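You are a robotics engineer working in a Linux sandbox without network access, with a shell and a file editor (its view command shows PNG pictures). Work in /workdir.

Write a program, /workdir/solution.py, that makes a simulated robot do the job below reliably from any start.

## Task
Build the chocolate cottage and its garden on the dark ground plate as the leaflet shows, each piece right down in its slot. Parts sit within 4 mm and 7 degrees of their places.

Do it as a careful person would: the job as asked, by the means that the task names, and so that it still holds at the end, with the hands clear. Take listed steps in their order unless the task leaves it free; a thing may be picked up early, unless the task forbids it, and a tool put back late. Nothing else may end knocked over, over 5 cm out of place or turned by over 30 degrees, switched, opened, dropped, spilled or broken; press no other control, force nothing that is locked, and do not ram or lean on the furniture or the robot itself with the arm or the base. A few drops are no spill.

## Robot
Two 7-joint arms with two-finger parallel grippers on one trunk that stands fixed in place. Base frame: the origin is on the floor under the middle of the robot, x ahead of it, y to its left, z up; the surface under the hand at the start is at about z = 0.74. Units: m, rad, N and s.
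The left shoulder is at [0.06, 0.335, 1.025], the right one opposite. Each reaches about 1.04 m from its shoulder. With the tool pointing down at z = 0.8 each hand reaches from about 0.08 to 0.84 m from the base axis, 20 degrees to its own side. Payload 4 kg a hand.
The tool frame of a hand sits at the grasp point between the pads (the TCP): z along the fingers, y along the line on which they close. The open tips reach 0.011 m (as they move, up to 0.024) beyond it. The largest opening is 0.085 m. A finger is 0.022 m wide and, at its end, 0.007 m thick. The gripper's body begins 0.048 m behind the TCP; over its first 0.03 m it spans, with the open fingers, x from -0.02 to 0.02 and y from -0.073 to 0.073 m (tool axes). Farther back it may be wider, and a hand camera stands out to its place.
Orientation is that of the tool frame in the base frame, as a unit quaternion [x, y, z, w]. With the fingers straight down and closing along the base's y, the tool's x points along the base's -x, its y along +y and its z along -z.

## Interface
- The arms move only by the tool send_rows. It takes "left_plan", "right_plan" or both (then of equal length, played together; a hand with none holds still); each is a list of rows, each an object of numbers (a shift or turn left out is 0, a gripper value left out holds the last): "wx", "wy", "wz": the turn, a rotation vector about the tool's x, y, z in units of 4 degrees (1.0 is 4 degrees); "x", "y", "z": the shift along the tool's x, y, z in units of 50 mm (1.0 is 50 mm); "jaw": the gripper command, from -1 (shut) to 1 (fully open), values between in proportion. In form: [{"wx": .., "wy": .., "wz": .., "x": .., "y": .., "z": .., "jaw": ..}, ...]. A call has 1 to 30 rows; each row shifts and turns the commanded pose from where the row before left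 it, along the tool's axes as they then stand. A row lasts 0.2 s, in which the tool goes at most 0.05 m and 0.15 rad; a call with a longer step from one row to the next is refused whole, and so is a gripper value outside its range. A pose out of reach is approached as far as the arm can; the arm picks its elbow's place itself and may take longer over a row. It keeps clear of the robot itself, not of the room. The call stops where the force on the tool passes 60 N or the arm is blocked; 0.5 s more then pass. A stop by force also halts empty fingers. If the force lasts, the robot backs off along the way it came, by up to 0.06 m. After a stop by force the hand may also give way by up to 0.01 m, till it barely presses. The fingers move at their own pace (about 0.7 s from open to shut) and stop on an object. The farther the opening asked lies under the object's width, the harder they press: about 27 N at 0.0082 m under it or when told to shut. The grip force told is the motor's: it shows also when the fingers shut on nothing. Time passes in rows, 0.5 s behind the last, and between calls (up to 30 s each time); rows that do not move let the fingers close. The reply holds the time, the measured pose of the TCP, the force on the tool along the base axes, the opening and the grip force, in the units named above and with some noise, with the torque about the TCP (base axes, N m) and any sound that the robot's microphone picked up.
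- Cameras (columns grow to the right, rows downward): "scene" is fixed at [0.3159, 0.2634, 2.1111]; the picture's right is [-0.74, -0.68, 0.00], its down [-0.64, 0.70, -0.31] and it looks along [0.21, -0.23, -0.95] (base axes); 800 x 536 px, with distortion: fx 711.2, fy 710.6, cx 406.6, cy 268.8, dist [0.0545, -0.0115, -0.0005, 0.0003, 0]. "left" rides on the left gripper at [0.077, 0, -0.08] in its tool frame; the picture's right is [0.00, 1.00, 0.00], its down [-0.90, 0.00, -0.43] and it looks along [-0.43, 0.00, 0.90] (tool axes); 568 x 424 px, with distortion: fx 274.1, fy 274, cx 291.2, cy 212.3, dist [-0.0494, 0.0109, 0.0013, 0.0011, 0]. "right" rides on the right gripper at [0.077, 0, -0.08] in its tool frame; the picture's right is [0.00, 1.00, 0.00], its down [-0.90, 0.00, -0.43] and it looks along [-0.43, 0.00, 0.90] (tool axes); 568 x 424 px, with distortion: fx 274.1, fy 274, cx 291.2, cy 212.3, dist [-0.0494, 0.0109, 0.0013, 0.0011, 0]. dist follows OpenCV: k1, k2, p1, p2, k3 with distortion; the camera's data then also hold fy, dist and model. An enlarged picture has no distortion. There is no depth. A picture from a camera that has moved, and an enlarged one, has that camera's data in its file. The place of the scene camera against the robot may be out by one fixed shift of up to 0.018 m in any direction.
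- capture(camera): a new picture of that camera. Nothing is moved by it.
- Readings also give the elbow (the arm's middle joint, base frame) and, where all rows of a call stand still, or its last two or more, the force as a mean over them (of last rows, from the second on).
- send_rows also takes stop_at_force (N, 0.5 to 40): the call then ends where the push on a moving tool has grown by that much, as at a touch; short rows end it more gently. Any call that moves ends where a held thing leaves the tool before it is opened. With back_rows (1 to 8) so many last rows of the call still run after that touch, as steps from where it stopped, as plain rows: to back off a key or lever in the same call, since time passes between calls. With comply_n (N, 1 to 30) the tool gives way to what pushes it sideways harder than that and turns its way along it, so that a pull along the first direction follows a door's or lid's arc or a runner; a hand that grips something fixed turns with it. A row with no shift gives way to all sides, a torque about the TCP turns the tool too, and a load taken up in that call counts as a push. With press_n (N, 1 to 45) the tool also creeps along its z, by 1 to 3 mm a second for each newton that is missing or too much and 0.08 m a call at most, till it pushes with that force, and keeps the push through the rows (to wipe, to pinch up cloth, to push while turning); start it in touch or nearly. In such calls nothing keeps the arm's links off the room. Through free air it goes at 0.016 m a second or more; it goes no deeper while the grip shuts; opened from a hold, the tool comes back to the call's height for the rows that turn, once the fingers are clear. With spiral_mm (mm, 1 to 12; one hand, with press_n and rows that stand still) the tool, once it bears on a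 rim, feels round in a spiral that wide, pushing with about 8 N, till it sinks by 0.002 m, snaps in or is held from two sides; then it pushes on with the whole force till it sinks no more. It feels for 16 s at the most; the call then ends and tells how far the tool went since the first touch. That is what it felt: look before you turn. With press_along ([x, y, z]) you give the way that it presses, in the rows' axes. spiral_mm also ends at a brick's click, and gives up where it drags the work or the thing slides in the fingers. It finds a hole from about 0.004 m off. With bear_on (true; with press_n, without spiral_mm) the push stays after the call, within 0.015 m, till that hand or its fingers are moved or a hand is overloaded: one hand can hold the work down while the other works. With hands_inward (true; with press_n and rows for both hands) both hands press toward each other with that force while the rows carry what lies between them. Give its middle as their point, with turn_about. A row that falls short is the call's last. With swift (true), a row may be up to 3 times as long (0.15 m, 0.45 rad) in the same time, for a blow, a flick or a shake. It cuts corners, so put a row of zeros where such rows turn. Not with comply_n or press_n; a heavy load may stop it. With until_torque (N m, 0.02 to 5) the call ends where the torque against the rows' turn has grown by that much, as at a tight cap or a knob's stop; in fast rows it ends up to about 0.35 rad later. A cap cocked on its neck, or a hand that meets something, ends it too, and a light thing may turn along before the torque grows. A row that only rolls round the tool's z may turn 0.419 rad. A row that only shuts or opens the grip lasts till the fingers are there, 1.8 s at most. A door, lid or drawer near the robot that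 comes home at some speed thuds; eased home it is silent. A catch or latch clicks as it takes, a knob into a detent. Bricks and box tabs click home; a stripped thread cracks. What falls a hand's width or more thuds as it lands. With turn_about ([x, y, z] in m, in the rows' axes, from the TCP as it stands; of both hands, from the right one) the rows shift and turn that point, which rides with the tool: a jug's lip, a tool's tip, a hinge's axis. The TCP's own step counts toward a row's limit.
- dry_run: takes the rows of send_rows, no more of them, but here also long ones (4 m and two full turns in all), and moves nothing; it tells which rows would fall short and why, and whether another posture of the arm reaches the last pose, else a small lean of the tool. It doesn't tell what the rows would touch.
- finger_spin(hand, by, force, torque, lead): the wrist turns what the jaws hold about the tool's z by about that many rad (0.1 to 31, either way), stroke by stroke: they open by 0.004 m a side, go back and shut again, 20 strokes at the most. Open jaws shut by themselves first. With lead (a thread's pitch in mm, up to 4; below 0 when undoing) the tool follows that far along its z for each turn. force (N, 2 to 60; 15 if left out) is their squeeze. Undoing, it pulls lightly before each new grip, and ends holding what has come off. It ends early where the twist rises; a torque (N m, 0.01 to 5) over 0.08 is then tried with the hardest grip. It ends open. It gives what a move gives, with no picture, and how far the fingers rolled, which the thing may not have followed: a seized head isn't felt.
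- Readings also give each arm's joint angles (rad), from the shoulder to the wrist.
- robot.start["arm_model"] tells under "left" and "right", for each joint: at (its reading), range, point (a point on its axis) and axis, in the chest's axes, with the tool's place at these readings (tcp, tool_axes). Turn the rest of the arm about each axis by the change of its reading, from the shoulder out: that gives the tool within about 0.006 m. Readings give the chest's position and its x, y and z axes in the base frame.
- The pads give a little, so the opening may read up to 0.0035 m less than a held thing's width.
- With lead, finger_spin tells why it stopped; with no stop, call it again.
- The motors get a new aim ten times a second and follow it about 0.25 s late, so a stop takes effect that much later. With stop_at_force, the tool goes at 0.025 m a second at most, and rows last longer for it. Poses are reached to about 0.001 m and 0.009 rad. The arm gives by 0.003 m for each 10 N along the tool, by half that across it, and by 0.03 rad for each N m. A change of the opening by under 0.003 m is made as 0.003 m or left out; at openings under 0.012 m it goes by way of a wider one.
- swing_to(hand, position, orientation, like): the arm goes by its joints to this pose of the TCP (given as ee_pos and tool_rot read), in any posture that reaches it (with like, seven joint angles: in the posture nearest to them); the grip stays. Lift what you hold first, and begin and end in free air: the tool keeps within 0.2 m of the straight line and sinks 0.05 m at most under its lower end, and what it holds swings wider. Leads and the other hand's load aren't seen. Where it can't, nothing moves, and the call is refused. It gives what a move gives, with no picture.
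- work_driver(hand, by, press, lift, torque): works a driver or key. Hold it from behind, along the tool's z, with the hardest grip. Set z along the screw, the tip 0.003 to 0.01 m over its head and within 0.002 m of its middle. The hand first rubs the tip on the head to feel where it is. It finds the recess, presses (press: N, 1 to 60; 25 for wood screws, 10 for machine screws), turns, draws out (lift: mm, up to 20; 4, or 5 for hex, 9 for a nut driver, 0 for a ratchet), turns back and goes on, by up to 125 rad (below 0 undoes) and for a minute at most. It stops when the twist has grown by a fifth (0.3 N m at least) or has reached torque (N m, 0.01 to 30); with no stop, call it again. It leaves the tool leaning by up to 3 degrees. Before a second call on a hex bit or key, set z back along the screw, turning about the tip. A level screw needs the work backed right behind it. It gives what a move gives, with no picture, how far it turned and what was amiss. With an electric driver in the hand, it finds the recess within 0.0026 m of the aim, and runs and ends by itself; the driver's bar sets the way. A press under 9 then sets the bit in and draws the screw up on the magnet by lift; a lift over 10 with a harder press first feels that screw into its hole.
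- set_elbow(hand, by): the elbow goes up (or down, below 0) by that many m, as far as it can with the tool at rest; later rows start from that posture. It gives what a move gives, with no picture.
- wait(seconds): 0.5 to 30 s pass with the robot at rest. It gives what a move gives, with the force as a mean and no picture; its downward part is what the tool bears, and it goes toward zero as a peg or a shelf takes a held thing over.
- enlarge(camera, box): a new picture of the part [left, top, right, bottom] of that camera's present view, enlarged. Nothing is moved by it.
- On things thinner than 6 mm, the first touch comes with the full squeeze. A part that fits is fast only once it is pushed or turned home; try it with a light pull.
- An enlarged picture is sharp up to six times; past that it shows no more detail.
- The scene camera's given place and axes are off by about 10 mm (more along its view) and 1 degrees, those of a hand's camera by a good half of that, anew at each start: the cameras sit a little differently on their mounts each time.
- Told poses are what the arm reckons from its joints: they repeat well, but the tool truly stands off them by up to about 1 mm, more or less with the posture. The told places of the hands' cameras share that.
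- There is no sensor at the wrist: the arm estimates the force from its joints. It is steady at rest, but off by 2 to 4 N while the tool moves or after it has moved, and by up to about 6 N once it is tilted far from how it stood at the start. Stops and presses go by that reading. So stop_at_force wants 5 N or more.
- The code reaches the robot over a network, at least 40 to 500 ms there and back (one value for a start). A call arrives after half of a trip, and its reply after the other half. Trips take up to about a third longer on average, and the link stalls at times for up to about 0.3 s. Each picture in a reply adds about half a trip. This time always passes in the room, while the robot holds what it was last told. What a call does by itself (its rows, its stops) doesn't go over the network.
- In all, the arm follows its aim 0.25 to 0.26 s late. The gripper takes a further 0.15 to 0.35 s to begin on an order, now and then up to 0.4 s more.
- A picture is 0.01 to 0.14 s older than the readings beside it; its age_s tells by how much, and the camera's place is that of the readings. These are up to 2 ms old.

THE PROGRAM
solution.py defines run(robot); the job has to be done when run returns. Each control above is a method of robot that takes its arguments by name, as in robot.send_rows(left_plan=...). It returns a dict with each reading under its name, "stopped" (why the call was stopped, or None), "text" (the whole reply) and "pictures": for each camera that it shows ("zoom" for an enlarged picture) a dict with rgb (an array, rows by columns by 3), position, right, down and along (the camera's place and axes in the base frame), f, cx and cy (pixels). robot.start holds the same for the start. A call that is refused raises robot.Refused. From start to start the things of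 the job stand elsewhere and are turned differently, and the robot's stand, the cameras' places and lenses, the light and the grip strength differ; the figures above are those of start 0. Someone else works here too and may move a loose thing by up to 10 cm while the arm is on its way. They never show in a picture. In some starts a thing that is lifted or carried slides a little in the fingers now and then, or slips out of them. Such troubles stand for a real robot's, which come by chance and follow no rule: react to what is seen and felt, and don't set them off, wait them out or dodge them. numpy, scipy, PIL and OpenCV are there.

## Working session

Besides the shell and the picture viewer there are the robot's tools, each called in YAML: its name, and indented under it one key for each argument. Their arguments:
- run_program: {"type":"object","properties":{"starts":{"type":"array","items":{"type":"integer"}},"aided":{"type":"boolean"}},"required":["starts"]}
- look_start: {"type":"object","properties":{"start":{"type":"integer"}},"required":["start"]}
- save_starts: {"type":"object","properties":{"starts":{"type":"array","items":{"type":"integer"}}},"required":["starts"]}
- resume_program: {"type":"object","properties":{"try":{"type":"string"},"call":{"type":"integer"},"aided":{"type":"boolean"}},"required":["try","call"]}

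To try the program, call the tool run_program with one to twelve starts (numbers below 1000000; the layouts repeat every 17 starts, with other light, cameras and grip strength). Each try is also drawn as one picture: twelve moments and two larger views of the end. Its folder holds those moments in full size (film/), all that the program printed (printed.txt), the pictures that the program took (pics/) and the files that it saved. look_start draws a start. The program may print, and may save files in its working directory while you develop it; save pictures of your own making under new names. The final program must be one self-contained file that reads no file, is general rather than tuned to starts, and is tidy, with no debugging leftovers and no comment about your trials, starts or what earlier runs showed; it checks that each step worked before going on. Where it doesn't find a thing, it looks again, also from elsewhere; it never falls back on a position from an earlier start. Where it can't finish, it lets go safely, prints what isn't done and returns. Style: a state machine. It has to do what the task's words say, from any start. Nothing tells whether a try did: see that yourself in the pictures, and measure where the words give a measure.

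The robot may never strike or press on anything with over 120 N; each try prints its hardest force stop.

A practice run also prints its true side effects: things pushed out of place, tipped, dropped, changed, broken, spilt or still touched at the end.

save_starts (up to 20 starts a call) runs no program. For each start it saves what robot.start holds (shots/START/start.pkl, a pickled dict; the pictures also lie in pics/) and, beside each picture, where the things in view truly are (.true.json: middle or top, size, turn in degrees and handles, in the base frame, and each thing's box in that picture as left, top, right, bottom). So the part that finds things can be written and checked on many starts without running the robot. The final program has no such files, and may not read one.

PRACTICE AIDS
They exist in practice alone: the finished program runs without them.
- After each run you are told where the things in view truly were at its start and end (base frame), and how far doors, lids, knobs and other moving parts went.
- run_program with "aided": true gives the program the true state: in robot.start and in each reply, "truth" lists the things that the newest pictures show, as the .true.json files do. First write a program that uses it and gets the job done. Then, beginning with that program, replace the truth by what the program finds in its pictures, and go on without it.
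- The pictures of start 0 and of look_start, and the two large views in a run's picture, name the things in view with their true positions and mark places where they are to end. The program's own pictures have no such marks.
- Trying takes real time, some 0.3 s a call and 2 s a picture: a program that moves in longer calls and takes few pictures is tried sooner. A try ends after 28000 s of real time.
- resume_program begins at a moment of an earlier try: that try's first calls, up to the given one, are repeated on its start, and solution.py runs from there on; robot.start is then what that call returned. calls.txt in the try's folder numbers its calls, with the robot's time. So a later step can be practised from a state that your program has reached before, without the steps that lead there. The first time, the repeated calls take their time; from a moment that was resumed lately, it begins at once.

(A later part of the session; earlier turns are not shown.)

View /workdir/runs/017_start10/film.png

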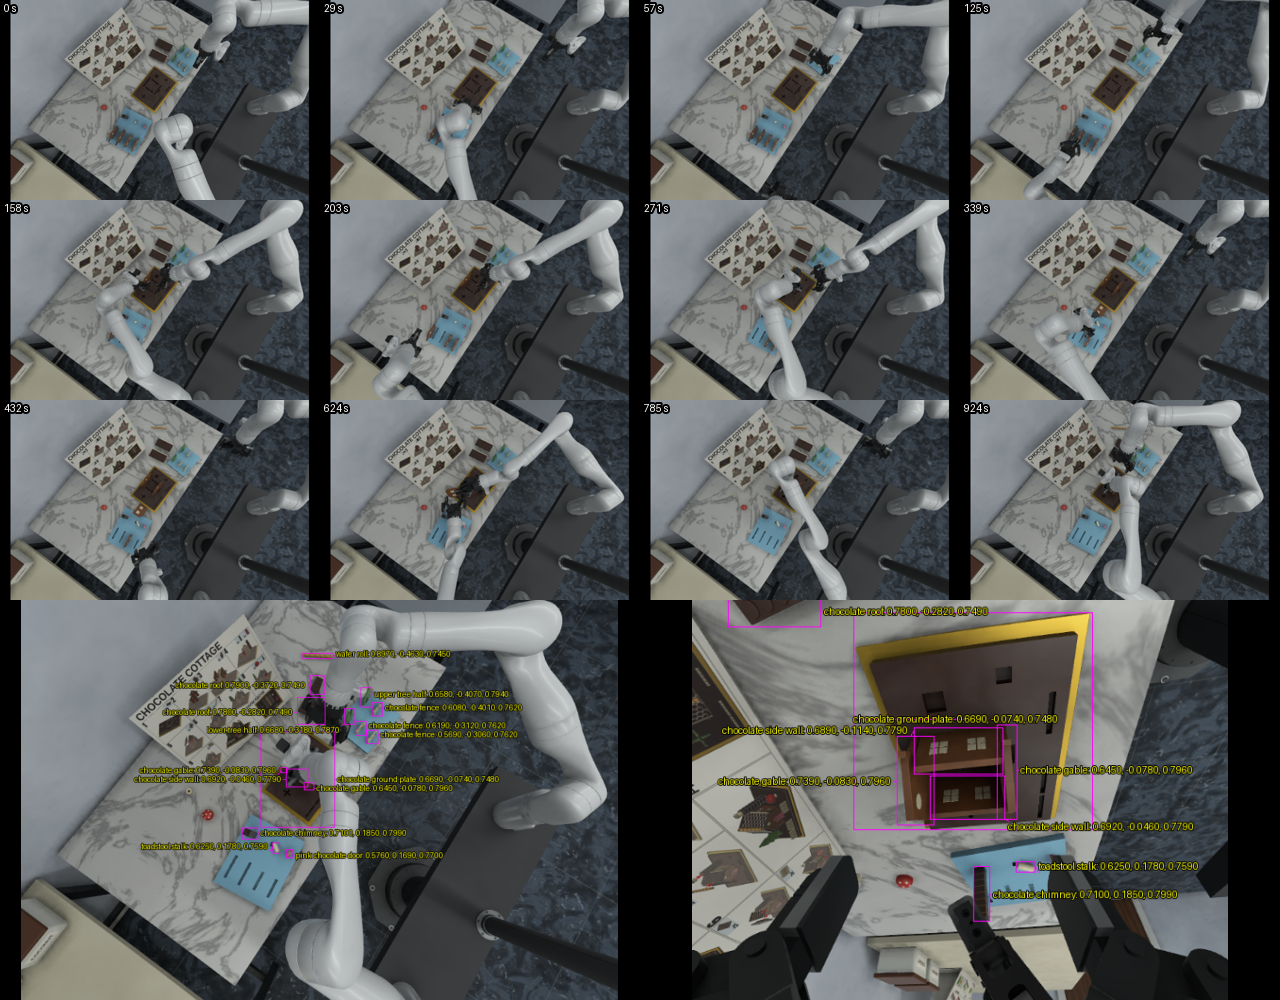

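```bash
cd /workdir && wc -l src/*.py && ls
```

```text
   300 src/a_geometry.py
   262 src/b_parts.py
    95 src/c_arm.py
   212 src/d_vision.py
   102 src/d_vision2.py
    89 src/d_vision3.py
   209 src/e_rig.py
   254 src/f_plan.py
   107 src/f_plan2.py
   133 src/g_route.py
   360 src/h_cell.py
   366 src/i_job.py
  2489 total
build.py
cal0.pkl
crop.py
dev_cal.py
dev_core.py
dev_drop.py
dev_drop2.py
dev_find.py
dev_ident.py
dev_inject.py
dev_log.py
dev_m1.py
dev_m2.py
dev_m3.py
dev_m4.py
dev_pad.py
dev_plan.py
dev_plan2.py
dev_rect.py
dev_route.py
ed.py
exp1.py
exp2.py
exp3.py
exp_head.py
lg.py
lib0.py
mont.py
old
pics
rect.py
replay.py
runs
shots
sm.py
solution.py
src
start0
truth.py
v
vw.py
```

```bash
cd /workdir && cat src/a_geometry.py src/b_parts.py
```

```text
from dataclasses import dataclass
from enum import Enum, auto
from functools import cached_property, lru_cache
from itertools import product

import cv2
import numpy as np
from scipy.ndimage import gaussian_filter, gaussian_filter1d, maximum_filter
from scipy.spatial import ConvexHull
from scipy.spatial.distance import cdist
from scipy.spatial.transform import Rotation

MM = 0.001
DEG = np.pi / 180
X, Y, Z = np.eye(3)
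HANDS = ("left", "right")
OTHER = {"left": "right", "right": "left"}
SIDE = {"left": 1.0, "right": -1.0}


# ---------------------------------------------------------------- poses

def pose(rot=np.eye(3), at=(0, 0, 0)):
    T = np.eye(4)
    T[:3, :3], T[:3, 3] = rot, at
    return T


def spin(vector):
    return cv2.Rodrigues(np.asarray(vector, float))[0]


def turn(axis, degrees):
    return pose(spin(axis * degrees * DEG))


def shift(at):
    return pose(at=at)


def twist(v):
    """The pose of a shift v[:3] and a rotation vector v[3:]."""
    return pose(spin(v[3:]), v[:3])


def untwist(T):
    return np.r_[T[:3, 3], Rotation.from_matrix(T[:3, :3]).as_rotvec()]


def inv(T):
    return np.linalg.inv(T)


def apply(T, points):
    """Many points by one pose, or one point by many poses."""
    return (points @ T[:3, :3].T if T.ndim == 2 else T[:, :3, :3] @ points) + T[..., :3, 3]


def unit(v):
    return v / np.maximum(np.linalg.norm(v, axis=-1, keepdims=True), 1e-12)


def aimed(z, near_x):
    """Axes with z along the first direction and x as near as can be to the second."""
    z = unit(z)
    y = unit(np.cross(z, near_x))
    return np.c_[np.cross(y, z), y, z]


def gap(A, B):
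    """Distance and angle between two poses."""
    v = untwist(inv(A) @ B)
    return np.linalg.norm(v[:3]), np.linalg.norm(v[3:])


def blend(A, B, share):
    v = untwist(inv(A) @ B)
    return A @ twist(v * share)


def line(A, B, pace=0.04, turning=0.1):
    """Poses on the straight way from A to B, without A."""
    distance, angle = gap(A, B)
    count = int(max(distance / pace, angle / turning)) + 1
    return [blend(A, B, (k + 1) / count) for k in range(count)]


def raised(T, height):
    return shift(Z * height) @ T


# ---------------------------------------------------------------- solids

COLOURS = {
    "table": (170, 170, 170), "milk": (94, 64, 47), "dark": (62, 52, 50), "slot": (22, 17, 16),
    "gold": (163, 134, 51), "blue": (124, 167, 191), "cream": (177, 170, 149), "pink": (135, 81, 94),
    "green": (72, 102, 61), "red": (170, 55, 53), "wafer": (170, 136, 81), "black": (26, 27, 27),
    "robot": (170, 172, 175)}
COLOUR_ID = {name: i for i, name in enumerate(COLOURS)}
PALETTE = np.array(list(COLOURS.values()), float)


class Solid:
    """A convex solid of one colour. Only an exact one lends its edges to fits; paint takes no room."""

    def __init__(self, points_mm, colour, exact=True, paint=False):
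        self.points = np.array(points_mm, float) * MM
        self.colour, self.exact, self.paint = COLOUR_ID[colour], exact, paint
        self.low, self.high = self.points.min(0), self.points.max(0)
        hull = ConvexHull(self.points)
        same = np.abs(hull.equations[:, None] - hull.equations[None]).max(2) < 1e-6
        first, face = np.unique(same.argmax(1), return_inverse=True)
        self.planes = hull.equations[first]
        self.triangles, self.normals = self.points[hull.simplices], hull.equations[:, :3]
        edges = []
        for i, (corners, beside) in enumerate(zip(hull.simplices, hull.neighbors)):
            for k, j in enumerate(beside):
                if j > i and face[i] != face[j]:
                    a, b = self.points[np.delete(corners, k)]
                    edges.append([a, b, self.planes[face[i], :3], self.planes[face[j], :3]])
        self.edges = np.array(edges)

    def skin(self, step):
        """Points spread over the surface."""
        out = []
        for a, b, c in self.triangles:
            n = int(np.ceil(max(np.linalg.norm([b - a, c - a, c - b], axis=1)) / step))
            i, j = np.nonzero(np.add.outer(np.arange(n + 1), np.arange(n + 1)) <= n)
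            out.append(a + np.outer(i / n, b - a) + np.outer(j / n, c - a))
        out = np.vstack(out)
        keep = np.unique(np.round(out / (0.8 * step)), axis=0, return_index=True)[1]
        return np.vstack([self.points, out[keep]])


def box(x, y, z, colour, **kind):
    return Solid(list(product(x, y, z)), colour, **kind)


def plank(outline, half, colour, **kind):
    """An outline in x and z, reaching from -half to half in y."""
    return Solid([(x, y, z) for x, z in outline for y in (-half, half)], colour, **kind)


def lathe(profile, colour, sides=24, **kind):
    """A profile of (radius, z), turned about z."""
    angles = np.arange(sides) * 2 * np.pi / sides
    return Solid([(r * np.cos(a), r * np.sin(a), z) for r, z in profile for a in angles], colour, **kind)


def both(outline):
    return [outline, [(-x, z) for x, z in outline]]


def whole(half_outline):
    return half_outline + [(-x, z) for x, z in half_outline]


class Shape:
    """A union of convex solids."""

    def __init__(self, solids):
        self.solids = solids
        self.bulk = [s for s in solids if not s.paint]
        self.corners = np.vstack([s.points for s in solids])
        self.low, self.high = self.corners.min(0), self.corners.max(0)
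        self.middle = (self.low + self.high) / 2
        self.frame = np.array(list(product(*zip(self.low, self.high))))
        self.radius = np.linalg.norm(self.corners - self.middle, axis=1).max()
        self.edges = np.vstack([s.edges for s in solids if s.exact] or [np.zeros((0, 4, 3))])

    @cached_property
    def skin(self):
        return np.vstack([s.skin(np.clip(np.linalg.norm(s.high - s.low) / 9, 4 * MM, 14 * MM)) for s in self.bulk])

    @cached_property
    def speckle(self):
        """Points strewn evenly over the outer surface, with their normals and colours."""
        rng, triangles = np.random.default_rng(0), np.vstack([s.triangles for s in self.solids])
        normals = np.vstack([s.normals for s in self.solids])
        colours = np.concatenate([[s.colour] * len(s.triangles) for s in self.solids])
        areas = np.linalg.norm(np.cross(triangles[:, 1] - triangles[:, 0], triangles[:, 2] - triangles[:, 0]), axis=1)
        chosen = rng.choice(len(areas), 1200, p=areas / areas.sum())
        points = np.einsum("kc,kcx->kx", rng.dirichlet(np.ones(3), len(chosen)), triangles[chosen])
        over = points + 0.01 * MM * normals[chosen]
        outer = np.all([(over @ s.planes[:, :3].T + s.planes[:, 3]).max(1) > 0 for s in self.solids], axis=0)
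        return points[outer], normals[chosen][outer], colours[chosen][outer]

    def distance(self, points, limit):
        """For each point, a lower bound of its distance from the shape (below 0 inside), up to the limit."""
        out = np.full(len(points), limit)
        for s in self.bulk:
            near = np.nonzero(((points > s.low - limit) & (points < s.high + limit)).all(1))[0]
            out[near] = np.minimum(out[near], (points[near] @ s.planes[:, :3].T + s.planes[:, 3]).max(1))
        return out

    def cast(self, origin, rays):
        """Depth, colour and normal at which each ray first meets the shape."""
        depth = np.full(len(rays), np.inf)
        colour, normal = np.zeros(len(rays), int), np.zeros((len(rays), 3))
        to_middle = self.middle - origin
        near = np.nonzero(to_middle @ to_middle - (rays @ to_middle) ** 2 < self.radius ** 2)[0]
        for s in self.solids if len(near) else ():
            rate = rays[near] @ s.planes[:, :3].T
            rate[np.abs(rate) < 1e-12] = 1e-12
            t = -(s.planes[:, :3] @ origin + s.planes[:, 3]) / rate
            entries = np.where(rate < 0, t, -np.inf)
            enter, leave = entries.max(1), np.where(rate > 0, t, np.inf).min(1)
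            hit = (enter < leave) & (enter > 0) & (enter < depth[near])
            depth[near[hit]], colour[near[hit]] = enter[hit], s.colour
            normal[near[hit]] = s.planes[entries[hit].argmax(1), :3]
        return depth, colour, normal


class Frame:
    """A pose that may ride on a parent. Once freed, a fit may shift it along and turn it about its pivot's axes."""

    def __init__(self, local, parent=None):
        self.base, self.parent = local, parent
        self.change, self.pivot, self.spread = np.zeros(6), np.eye(4), None

    @property
    def local(self):
        return self.base @ self.pivot @ twist(self.change) @ inv(self.pivot) if self.change.any() else self.base

    @property
    def pose(self):
        return self.local if self.parent is None else self.parent.pose @ self.local

    @property
    def chain(self):
        return [self] if self.parent is None else self.parent.chain + [self]

    def put(self, T, parent=None):
        self.base, self.parent, self.change = (T if parent is None else inv(parent.pose) @ T), parent, np.zeros(6)

    def free(self, spread, pivot=np.eye(4)):
        self.base, self.change, self.pivot = twist(untwist(self.local)), np.zeros(6), pivot
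        return self.allow(spread)

    def allow(self, spread):
        """How far it may be from where it was freed, in mm and degrees."""
        self.spread = np.maximum(spread, 0.001) * np.repeat([MM, DEG], 3)
        return self


class Thing(Frame):
    """A shape at a pose."""

    def __init__(self, shape, local, parent=None, kind=None):
        super().__init__(local, parent)
        self.shape, self.kind = shape, kind

    @property
    def middle(self):
        return apply(self.pose, self.shape.middle)

    @property
    def corners(self):
        return apply(self.pose, self.shape.corners)

    def loosen(self, spread):
        """Frees it along and about the base's axes through its middle."""
        return self.free(spread, inv(self.pose) @ shift(self.middle))


def cast(things, origin, rays):
    """Depth, colour and normal at which each ray first meets one of the things."""
    depth, colour, normal = np.full(len(rays), np.inf), np.zeros(len(rays), int), np.zeros((len(rays), 3))
    for thing in things:
        T = thing.pose
        rot = T[:3, :3]
        d, c, n = thing.shape.cast((origin - T[:3, 3]) @ rot, rays @ rot)
        nearer = d < depth
        depth[nearer], colour[nearer], normal[nearer] = d[nearer], c[nearer], n[nearer] @ rot.T
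    return depth, colour, normal


def distances(cloud, things, limit):
    """For each point its distance from the things, up to the limit."""
    room, (x, y, z) = np.full(len(cloud), limit), np.ascontiguousarray(cloud.T)
    for thing in things:
        T = thing.pose
        frame = apply(T, thing.shape.frame)
        low, high = frame.min(0) - limit, frame.max(0) + limit
        near = np.nonzero((z < high[2]) & (z > low[2]) & (y < high[1]) & (y > low[1]) & (x < high[0]) & (x > low[0]))[0]
        if len(near):
            room[near] = np.minimum(room[near], thing.shape.distance(apply(inv(T), cloud[near]), limit))
    return room


def swept(points, poses):
    """The points at each of the poses."""
    poses = np.reshape(poses, (-1, 4, 4))
    return points @ poses[:, :3, :3].transpose(0, 2, 1) + poses[:, None, :3, 3]


def clearance(points, poses, things, limit):
    """For each pose of the points, their least distance from the things, up to the limit."""
    cloud = swept(points, poses)
    return distances(cloud.reshape(-1, 3), things, limit).reshape(cloud.shape[:2]).min(1)


# ---------------------------------------------------------------- the kit (mm; z up from each part's foot)

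def standing(x, y, z, degrees=0):
    return shift(np.array([x, y, z]) * MM) @ turn(Z, degrees)


def paint(outline, half, colour="cream"):
    return plank(outline, half + 0.2, colour, paint=True)


def rectangle(x0, x1, z0, z1):
    return [(x0, z0), (x1, z0), (x1, z1), (x0, z1)]


def arc(radius, z, angles):
    return [(radius * np.cos(a * DEG), z + radius * np.sin(a * DEG)) for a in angles]


def foot(half_width, half, top, colour, left=None):
    """The bevelled lower end of a part, which goes into a slot."""
    left = -half_width if left is None else left
    return Solid(list(product((left, half_width), (-half, half), (BEVEL[1], top)))
                 + list(product((left + BEVEL[0], half_width - BEVEL[0]), (BEVEL[0] - half, half - BEVEL[0]), (0,))),
                 colour)


def planks(outlines, half, colour):
    return [plank(outline, half, colour) for outline in outlines]


def gable_shape():
    eaves = both([(38, 54.3), (44.7, 48.7), (53.7, 59.4), (49.6, 62.9), (45.6, 58.1)])
    return Shape([foot(38, 4, 20, "milk"), plank(whole([(38, 20), (38, 64.4), (0, 96.3)]), 4, "milk")]
                 + planks([[(x, z) for x, z in e[:2] + e[4:]] + [(e[0][0], 64.4)] for e in eaves], 4, "milk")
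                 + planks([e[1:] for e in eaves], 4, "milk") + [paint(arc(8, 71.3, range(0, 360, 15)), 4)])


def wall_shape():
    panes = [p for x in (9.8, 19.3) for z in (27, 37.7) for p in both(rectangle(x, x + 8.2, z, z + 9.3))]
    return Shape([foot(30, 4, 20, "milk"), plank(rectangle(-41, 41, 9.6, 63), 4, "milk")] + [paint(p, 4) for p in panes])


def door_shape():
    return Shape([foot(13, 3, 20, "pink"), plank([(-13, 20), (13, 20)] + arc(13, 39, range(0, 181, 15)), 3, "pink"),
                  paint(whole([(0, 33), (5, 39), (0, 45)]), 3)])


def chimney_shape():
    courses = [box((-10.2, 10.2), (-10.2, 10.2), (z, z + 1.3), "milk", paint=True) for z in range(21, 96, 12)]
    body = box((-9.75, 9.75), (-9.75, 9.75), (0, 100.7), "dark")
    return Shape([body, lathe([(4, 99), (4, 108.5), (2.8, 111)], "dark")] + courses)


def tree_shape(slit, top):
    """A tree half with a slit from below or from above."""
    tiers = [[(27.2, 18), (14.5, 44)], [(22, 44), (9.7, 68)]]
    if slit == "below":
        solids = [foot(14, 3, 18, "green", left=3.4), foot(-3.4, 3, 18, "green", left=-14)]
        outlines = both(tiers[0] + [(3.4, 44), (3.4, 18)]) + [whole(tiers[1]), whole([(15.7, 68), (0, top)])]
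    else:
        solids = [foot(14, 3, 18, "green")]
        outlines = ([whole(tiers[0])] + both(tiers[1] + [(3.4, 68), (3.4, 44)])
                    + both([(15.7, 68), (6.6, top), (4.9, top), (3.4, 68)]))
    return Shape(solids + planks(outlines, 3, "green"))


def fence_shape():
    pickets = [[(x - 4.6, 20), (x + 4.6, 20), (x + 4.6, 30.5), (x, 37), (x - 4.6, 30.5)] for x in 9.2 * np.arange(-2, 3)]
    joints = [paint(rectangle(x - 0.5, x + 0.5, 10, 30), 3, "milk") for x in 9.2 * np.arange(-1.5, 2)]
    return Shape([foot(23, 3, 20, "cream")] + planks(pickets, 3, "cream") + joints)


def roof_shape():
    """It lies on its ribs; x points to the iced edge."""
    ribs = [Solid([(x + dx, side * y, z) for dx in (-2.7, 2.7) for side in (1, -1) for y, z in ((40.5, 10), (37, 0))],
                  "dark", exact=False) for x in (-13, 8)]
    return Shape([box((-28.7, 26), (-57.5, 57.5), (10, 17), "dark"), box((26, 29), (-58, 58), (10, 17.5), "cream")] + ribs)


def plate_shape():
    slots = [box((x - w / 2 - 0.25, x + w / 2 + 0.25), (y - d / 2 - 0.25, y + d / 2 + 0.25),
                 (PLATE_TOP - 1, PLATE_TOP + 0.02), "slot", paint=True) for x, y, w, d in PLATE_SLOTS]
    return Shape([box((-132, 132), (-102, 102), (0, 5), "gold", exact=False),
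                  box((-120, 120), (-90, 90), (5, PLATE_TOP - 3), "dark", exact=False),
                  box((-120, 120), (-90, 90), (PLATE_TOP - 3, PLATE_TOP), "dark")] + slots)


@dataclass(eq=False)
class Kind:
    """A kind of thing. A pinch is (axis, width, span along x or y, span along z) of two faces that jaws can take."""
    name: str
    shape: Shape
    pinches: tuple = ()
    turns: int = 2                  # it looks the same after 1 / turns of a turn about z
    squeezes: tuple = (9,)          # how many mm under its width the jaws are sent; a soft thing is felt for in steps
    rests: tuple = (90,)            # turns about x in which it rests safely on the table, the usual one first
    alike_upside_down: bool = False

    @property
    def soft(self):
        return len(self.squeezes) > 1

    @property
    def round(self):
        return bool(self.pinches) and self.pinches[0][2] == (0, 0)

    def resting(self, rest, heading, level):
        """Its pose on a surface of this height, with its middle over the origin."""
        T = turn(Z, heading) @ turn(X, rest)
        return shift(np.r_[-apply(T, self.shape.middle)[:2], level - apply(T, self.shape.corners)[:, 2].min()]) @ T

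    def levelled(self, T):
        """A round piece may be taken as rolled so that its pinch lies level."""
        near_x = Z if self.pinches[0][0] is Y else np.cross(Z, T[:3, 2])
        return pose(aimed(T[:3, 2], near_x + 1e-3 * T[:3, 0]), T[:3, 3]) if self.round else T

    @cached_property
    def symmetries(self):
        flips = [np.eye(4)] + [turn(X, 180)] * self.alike_upside_down
        return np.array([turn(Z, k * 360 / self.turns) @ flip for k in range(self.turns) for flip in flips])

    def nearest(self, T, like):
        """Of the poses that look the same as T, the one turned least from the other pose."""
        alike = T @ self.symmetries
        return alike[np.einsum("kij,ij->k", alike[:, :3, :3], like[:3, :3]).argmax()]

    def sits_at(self, T, place):
        """Whether a piece at this pose is right down in that place."""
        place = self.nearest(place, T)
        place = pose(aimed(place[:3, 2], T[:3, 0]), place[:3, 3]) if self.round else place
        error = apply(T, self.shape.middle) - apply(place, self.shape.middle)
        return np.linalg.norm(error) < 3 * MM and error[2] < 2 * MM and gap(place, T)[1] < 5 * DEG


BEVEL = (0.7, 3.0)
PLATE_TOP, SLOT_FLOOR, RACK_FLOOR = 17, 8, 4
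PLATE_SLOTS = [(5, 68, 76, 8), (5, -24, 76, 8), (-29, 22, 8, 60), (39, 22, 8, 60), (5, -34.5, 26, 6), (77, 40, 20, 20),
               (94, -28, 14, 14), (-86, 25, 28, 6), (-86, 25, 6, 28), (-90, -74, 46, 6), (-40, -74, 46, 6), (50, -74, 46, 6)]
ROUND = 24

PLATE = Kind("ground plate", plate_shape(), turns=1, rests=(0,))
HOUSE_RACK = Kind("house rack", Shape([box((-120, 120), (-100, 100), (0, 12), "blue")]), turns=1, rests=(0,))
GARDEN_RACK = Kind("garden rack", Shape([box((-90, 90), (-75, 75), (0, 12), "blue")]), turns=1, rests=(0,))
GABLE = Kind("gable", gable_shape(), ((Y, 8, (-38, 38), (0, 96)), (X, 76, (-4, 4), (3, 48))))
WALL = Kind("side wall", wall_shape(), ((Y, 8, (-41, 41), (0, 63)), (Z, 63, (-29, 29), (-3, 3))))
DOOR = Kind("door", door_shape(), ((Y, 6, (-13, 13), (0, 52)), (X, 26, (-3, 3), (3, 39))))
CHIMNEY = Kind("chimney", chimney_shape(), ((Y, 19.5, (-9, 9), (3, 99)),), turns=4, rests=(0, 90))
ROOF = Kind("roof", roof_shape(), ((X, 57.4, (-57, 57), (10, 17)),), turns=1, rests=(0, 180))
FENCE = Kind("fence", fence_shape(), ((Y, 6, (-23, 23), (0, 37)), (X, 46, (-3, 3), (3, 30))))
LOWER_TREE = Kind("lower tree half", tree_shape("above", 87), ((Y, 6, (-27, 27), (0, 87)), (X, 28, (-3, 3), (3, 17))))
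UPPER_TREE = Kind("upper tree half", tree_shape("below", 101), ((Y, 6, (-27, 27), (0, 101)), (X, 28, (-3, 3), (3, 17))))
STALK = Kind("toadstool stalk", Shape([lathe([(6, 0), (6.7, 3), (6.7, 30), (5.4, 33)], "cream")]),
             ((Y, 13.5, (0, 0), (3, 30)),), ROUND, (5,), (0, 90))
POT = Kind("chimney top", Shape([lathe([(9, 0), (8, 15)], "cream"), lathe([(9, 15), (9, 18.2)], "cream"),
                                 lathe([(4.5, 18), (4.5, 18.22)], "slot", paint=True)]),
           ((Y, 17.4, (0, 0), (0, 18)),), ROUND, (-0.2, 0.2, 0.6, 1, 1.4, 1.8), (0, 90, 180))
HAT = Kind("toadstool hat", Shape([lathe([(18, 0), (18.4, 7), (16, 13), (10, 17.5), (3, 19.2)], "red")]),
           ((Y, 36.5, (0, 0), (0, 7.5)),), ROUND, (0.4, 0.8, 1.2, 1.6, 2), (0, 180))
WAFER = Kind("wafer roll", Shape([lathe([(5.5, -55), (5.5, 55)], "wafer")]),
             ((X, 11, (0, 0), (-55, 55)),), 2, (0.8, 1.2), alike_upside_down=True)

RACKS = {HOUSE_RACK: [(GABLE, -55, 25), (GABLE, -55, 75), (WALL, -55, -75), (WALL, -55, -25),
                      (CHIMNEY, 65, 60), (STALK, 65, -10), (DOOR, 65, -75)],
         GARDEN_RACK: [(LOWER_TREE, -40, 50), (UPPER_TREE, 50, 50), (FENCE, -40, -50), (FENCE, -40, 0), (FENCE, 50, 0)]}
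LOOSE = [ROOF, ROOF, WAFER, HAT, POT]


@dataclass(eq=False)
class Step:
    """A piece's seat on the plate. Heights are in mm over that seat."""
    name: str
    kind: Kind
    seat: np.ndarray
    narrows: tuple = (PLATE_TOP - SLOT_FLOOR,)      # heights at which it enters a gap
    let_go: float = 0                               # height at which it is let go
    leeway: float = 1                               # how much wider than a slot that gap is


def leaflet_steps():
    def slot(index, degrees=0):
        return standing(*PLATE_SLOTS[index][:2], SLOT_FLOOR, degrees)

    house = standing(5, 22, SLOT_FLOOR)
    eave = standing(45.3, 0, 58.35) @ turn(Y, 40) @ standing(-28.7, 0, -10)
    return [Step("back gable", GABLE, slot(0)), Step("front gable", GABLE, slot(1)),
            Step("right wall", WALL, slot(3, 90), (62, 9)), Step("left wall", WALL, slot(2, 90), (62, 9)),
            Step("chimney", CHIMNEY, slot(5)), Step("door", DOOR, slot(4)),
            Step("right roof", ROOF, house @ eave, (14,), 0.6, 2),
            Step("left roof", ROOF, house @ turn(Z, 180) @ eave, (14,), 0.6, 2),
            Step("chimney top", POT, slot(5) @ standing(0, 0, 100.7), (11,), 0, 2),
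            Step("wafer roll", WAFER, house @ standing(0, 0, 101.8) @ turn(X, 90), (10,), 4, 2),
            Step("toadstool stalk", STALK, slot(6)), Step("lower tree half", LOWER_TREE, slot(7)),
            Step("toadstool hat", HAT, slot(6) @ standing(0, 0, 25.1), (8,), 0, 2),
            Step("upper tree half", UPPER_TREE, slot(8, 90), (87, 44, 9)),
            Step("middle fence", FENCE, slot(10)), Step("left fence", FENCE, slot(9)), Step("right fence", FENCE, slot(11))]


# ---------------------------------------------------------------- the hand (mm, in the tool frame)

FULL_OPENING = 85.3 * MM
WRIST_BACK = 0.3094


def tip_reach(opening):
    """How far the fingertips stand beyond the TCP at this opening."""
    return np.sqrt(0.0575 ** 2 - (opening / 2 - 0.0057) ** 2) - 0.033


def rod(a, b, radius, half, side):
    """A link of a finger between two (y, z) joints."""
    ring = [(radius * np.cos(t), radius * np.sin(t)) for t in np.arange(8) * np.pi / 4]
    return Solid([(x, side * (y + dy), z + dz) for x in (-half, half) for y, z in (a, b) for dy, dz in ring],
                 "black", exact=False)


@lru_cache(maxsize=None)
def hand_shape(opening_mm, margin=4):
    """The hand at this opening; all but the fingers is grown by the margin."""
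    w, tip, m = opening_mm / 2, tip_reach(opening_mm * MM) / MM, margin
    driver = (1 - opening_mm * MM / FULL_OPENING) * 0.8
    knuckle = (30.6 + 34 * np.cos(driver), -86 + 34 * np.sin(driver))
    pad = whole([(11, tip - 37.5), (11, tip - 2.5), (8.5, tip)])
    fingers, links = [], []
    for side in (1, -1):
        fingers += [Solid([(x, side * y, z) for x, z in pad for y in (w, w + 7)], "black", exact=False),
                    box((-8, 8), (side * (w + 7), side * (w + 13.5)), (tip - 44, tip - 5.5), "black", exact=False)]
        links += [rod((w + 7.5, tip - 45), (w + 26, tip - 51), 7.5, 14, side),
                  rod((w + 26, tip - 51), knuckle, 8 + m / 2, 14 + m / 2, side),
                  rod((w + 7.5, tip - 45), (13.2, -77.5), 7, 19.5, side)]
    palm = [(x, s * y, z) for x in (-20, 20) for s in (1, -1) for y, z in ((20, -48 + m / 2), (43, -80), (43, -100))]
    camera = [(x, y, z) for y in (-15 - 2 * m, 15 + 2 * m)
              for x, z in ((62 - m, -93 + m), (87, -82 + 2 * m), (101 + 2 * m, -105), (79, -118 - m), (35, -127), (35, -112))]
    return Shape(fingers + [Solid(camera, "black", exact=False), Solid(palm, "black", exact=False)] + links + [
        box((-55 - m, -30), (-17 - m, 17 + m), (-122, -83 + m), "black", exact=False),
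        lathe([(39 + m, -99 + m), (39 + m, -150)], "black", 12, exact=False),
        lathe([(39 + m, -150), (48 + m, -260)], "robot", 12, exact=False),
        box((30, 78 + m), (-47 - m, 47 + m), (-175, -141 + m), "robot", exact=False)])


def pad_middle(opening):
    """The place about which a held piece may turn."""
    return shift(Z * (tip_reach(opening) - 8 * MM))


def sway(shape, local, width):
    """Points, in the tool's frame, of a held piece as it is and as its weight may turn it about the pads."""
    pads = pad_middle(width)
    lever = np.hypot(*apply(inv(pads) @ local, shape.middle)[[0, 2]])
    angles = np.interp(lever, (0.01, 0.025), (12, 55)) * np.linspace(-1, 1, 5)
    points = np.vstack([shape.corners[ConvexHull(shape.corners).vertices], shape.skin[::12]])
    return swept(points, [pads @ turn(Y, angle) @ inv(pads) @ local for angle in angles]).reshape(-1, 3)


def hand_at(opening):
    return hand_shape(round(min(opening, FULL_OPENING) / MM))


@lru_cache(maxsize=None)
def limb_shape(length_mm):
    return Shape([lathe([(30, -50), (55, -20), (55, length_mm + 20), (30, length_mm + 50)], "robot", 8, exact=False)])
```

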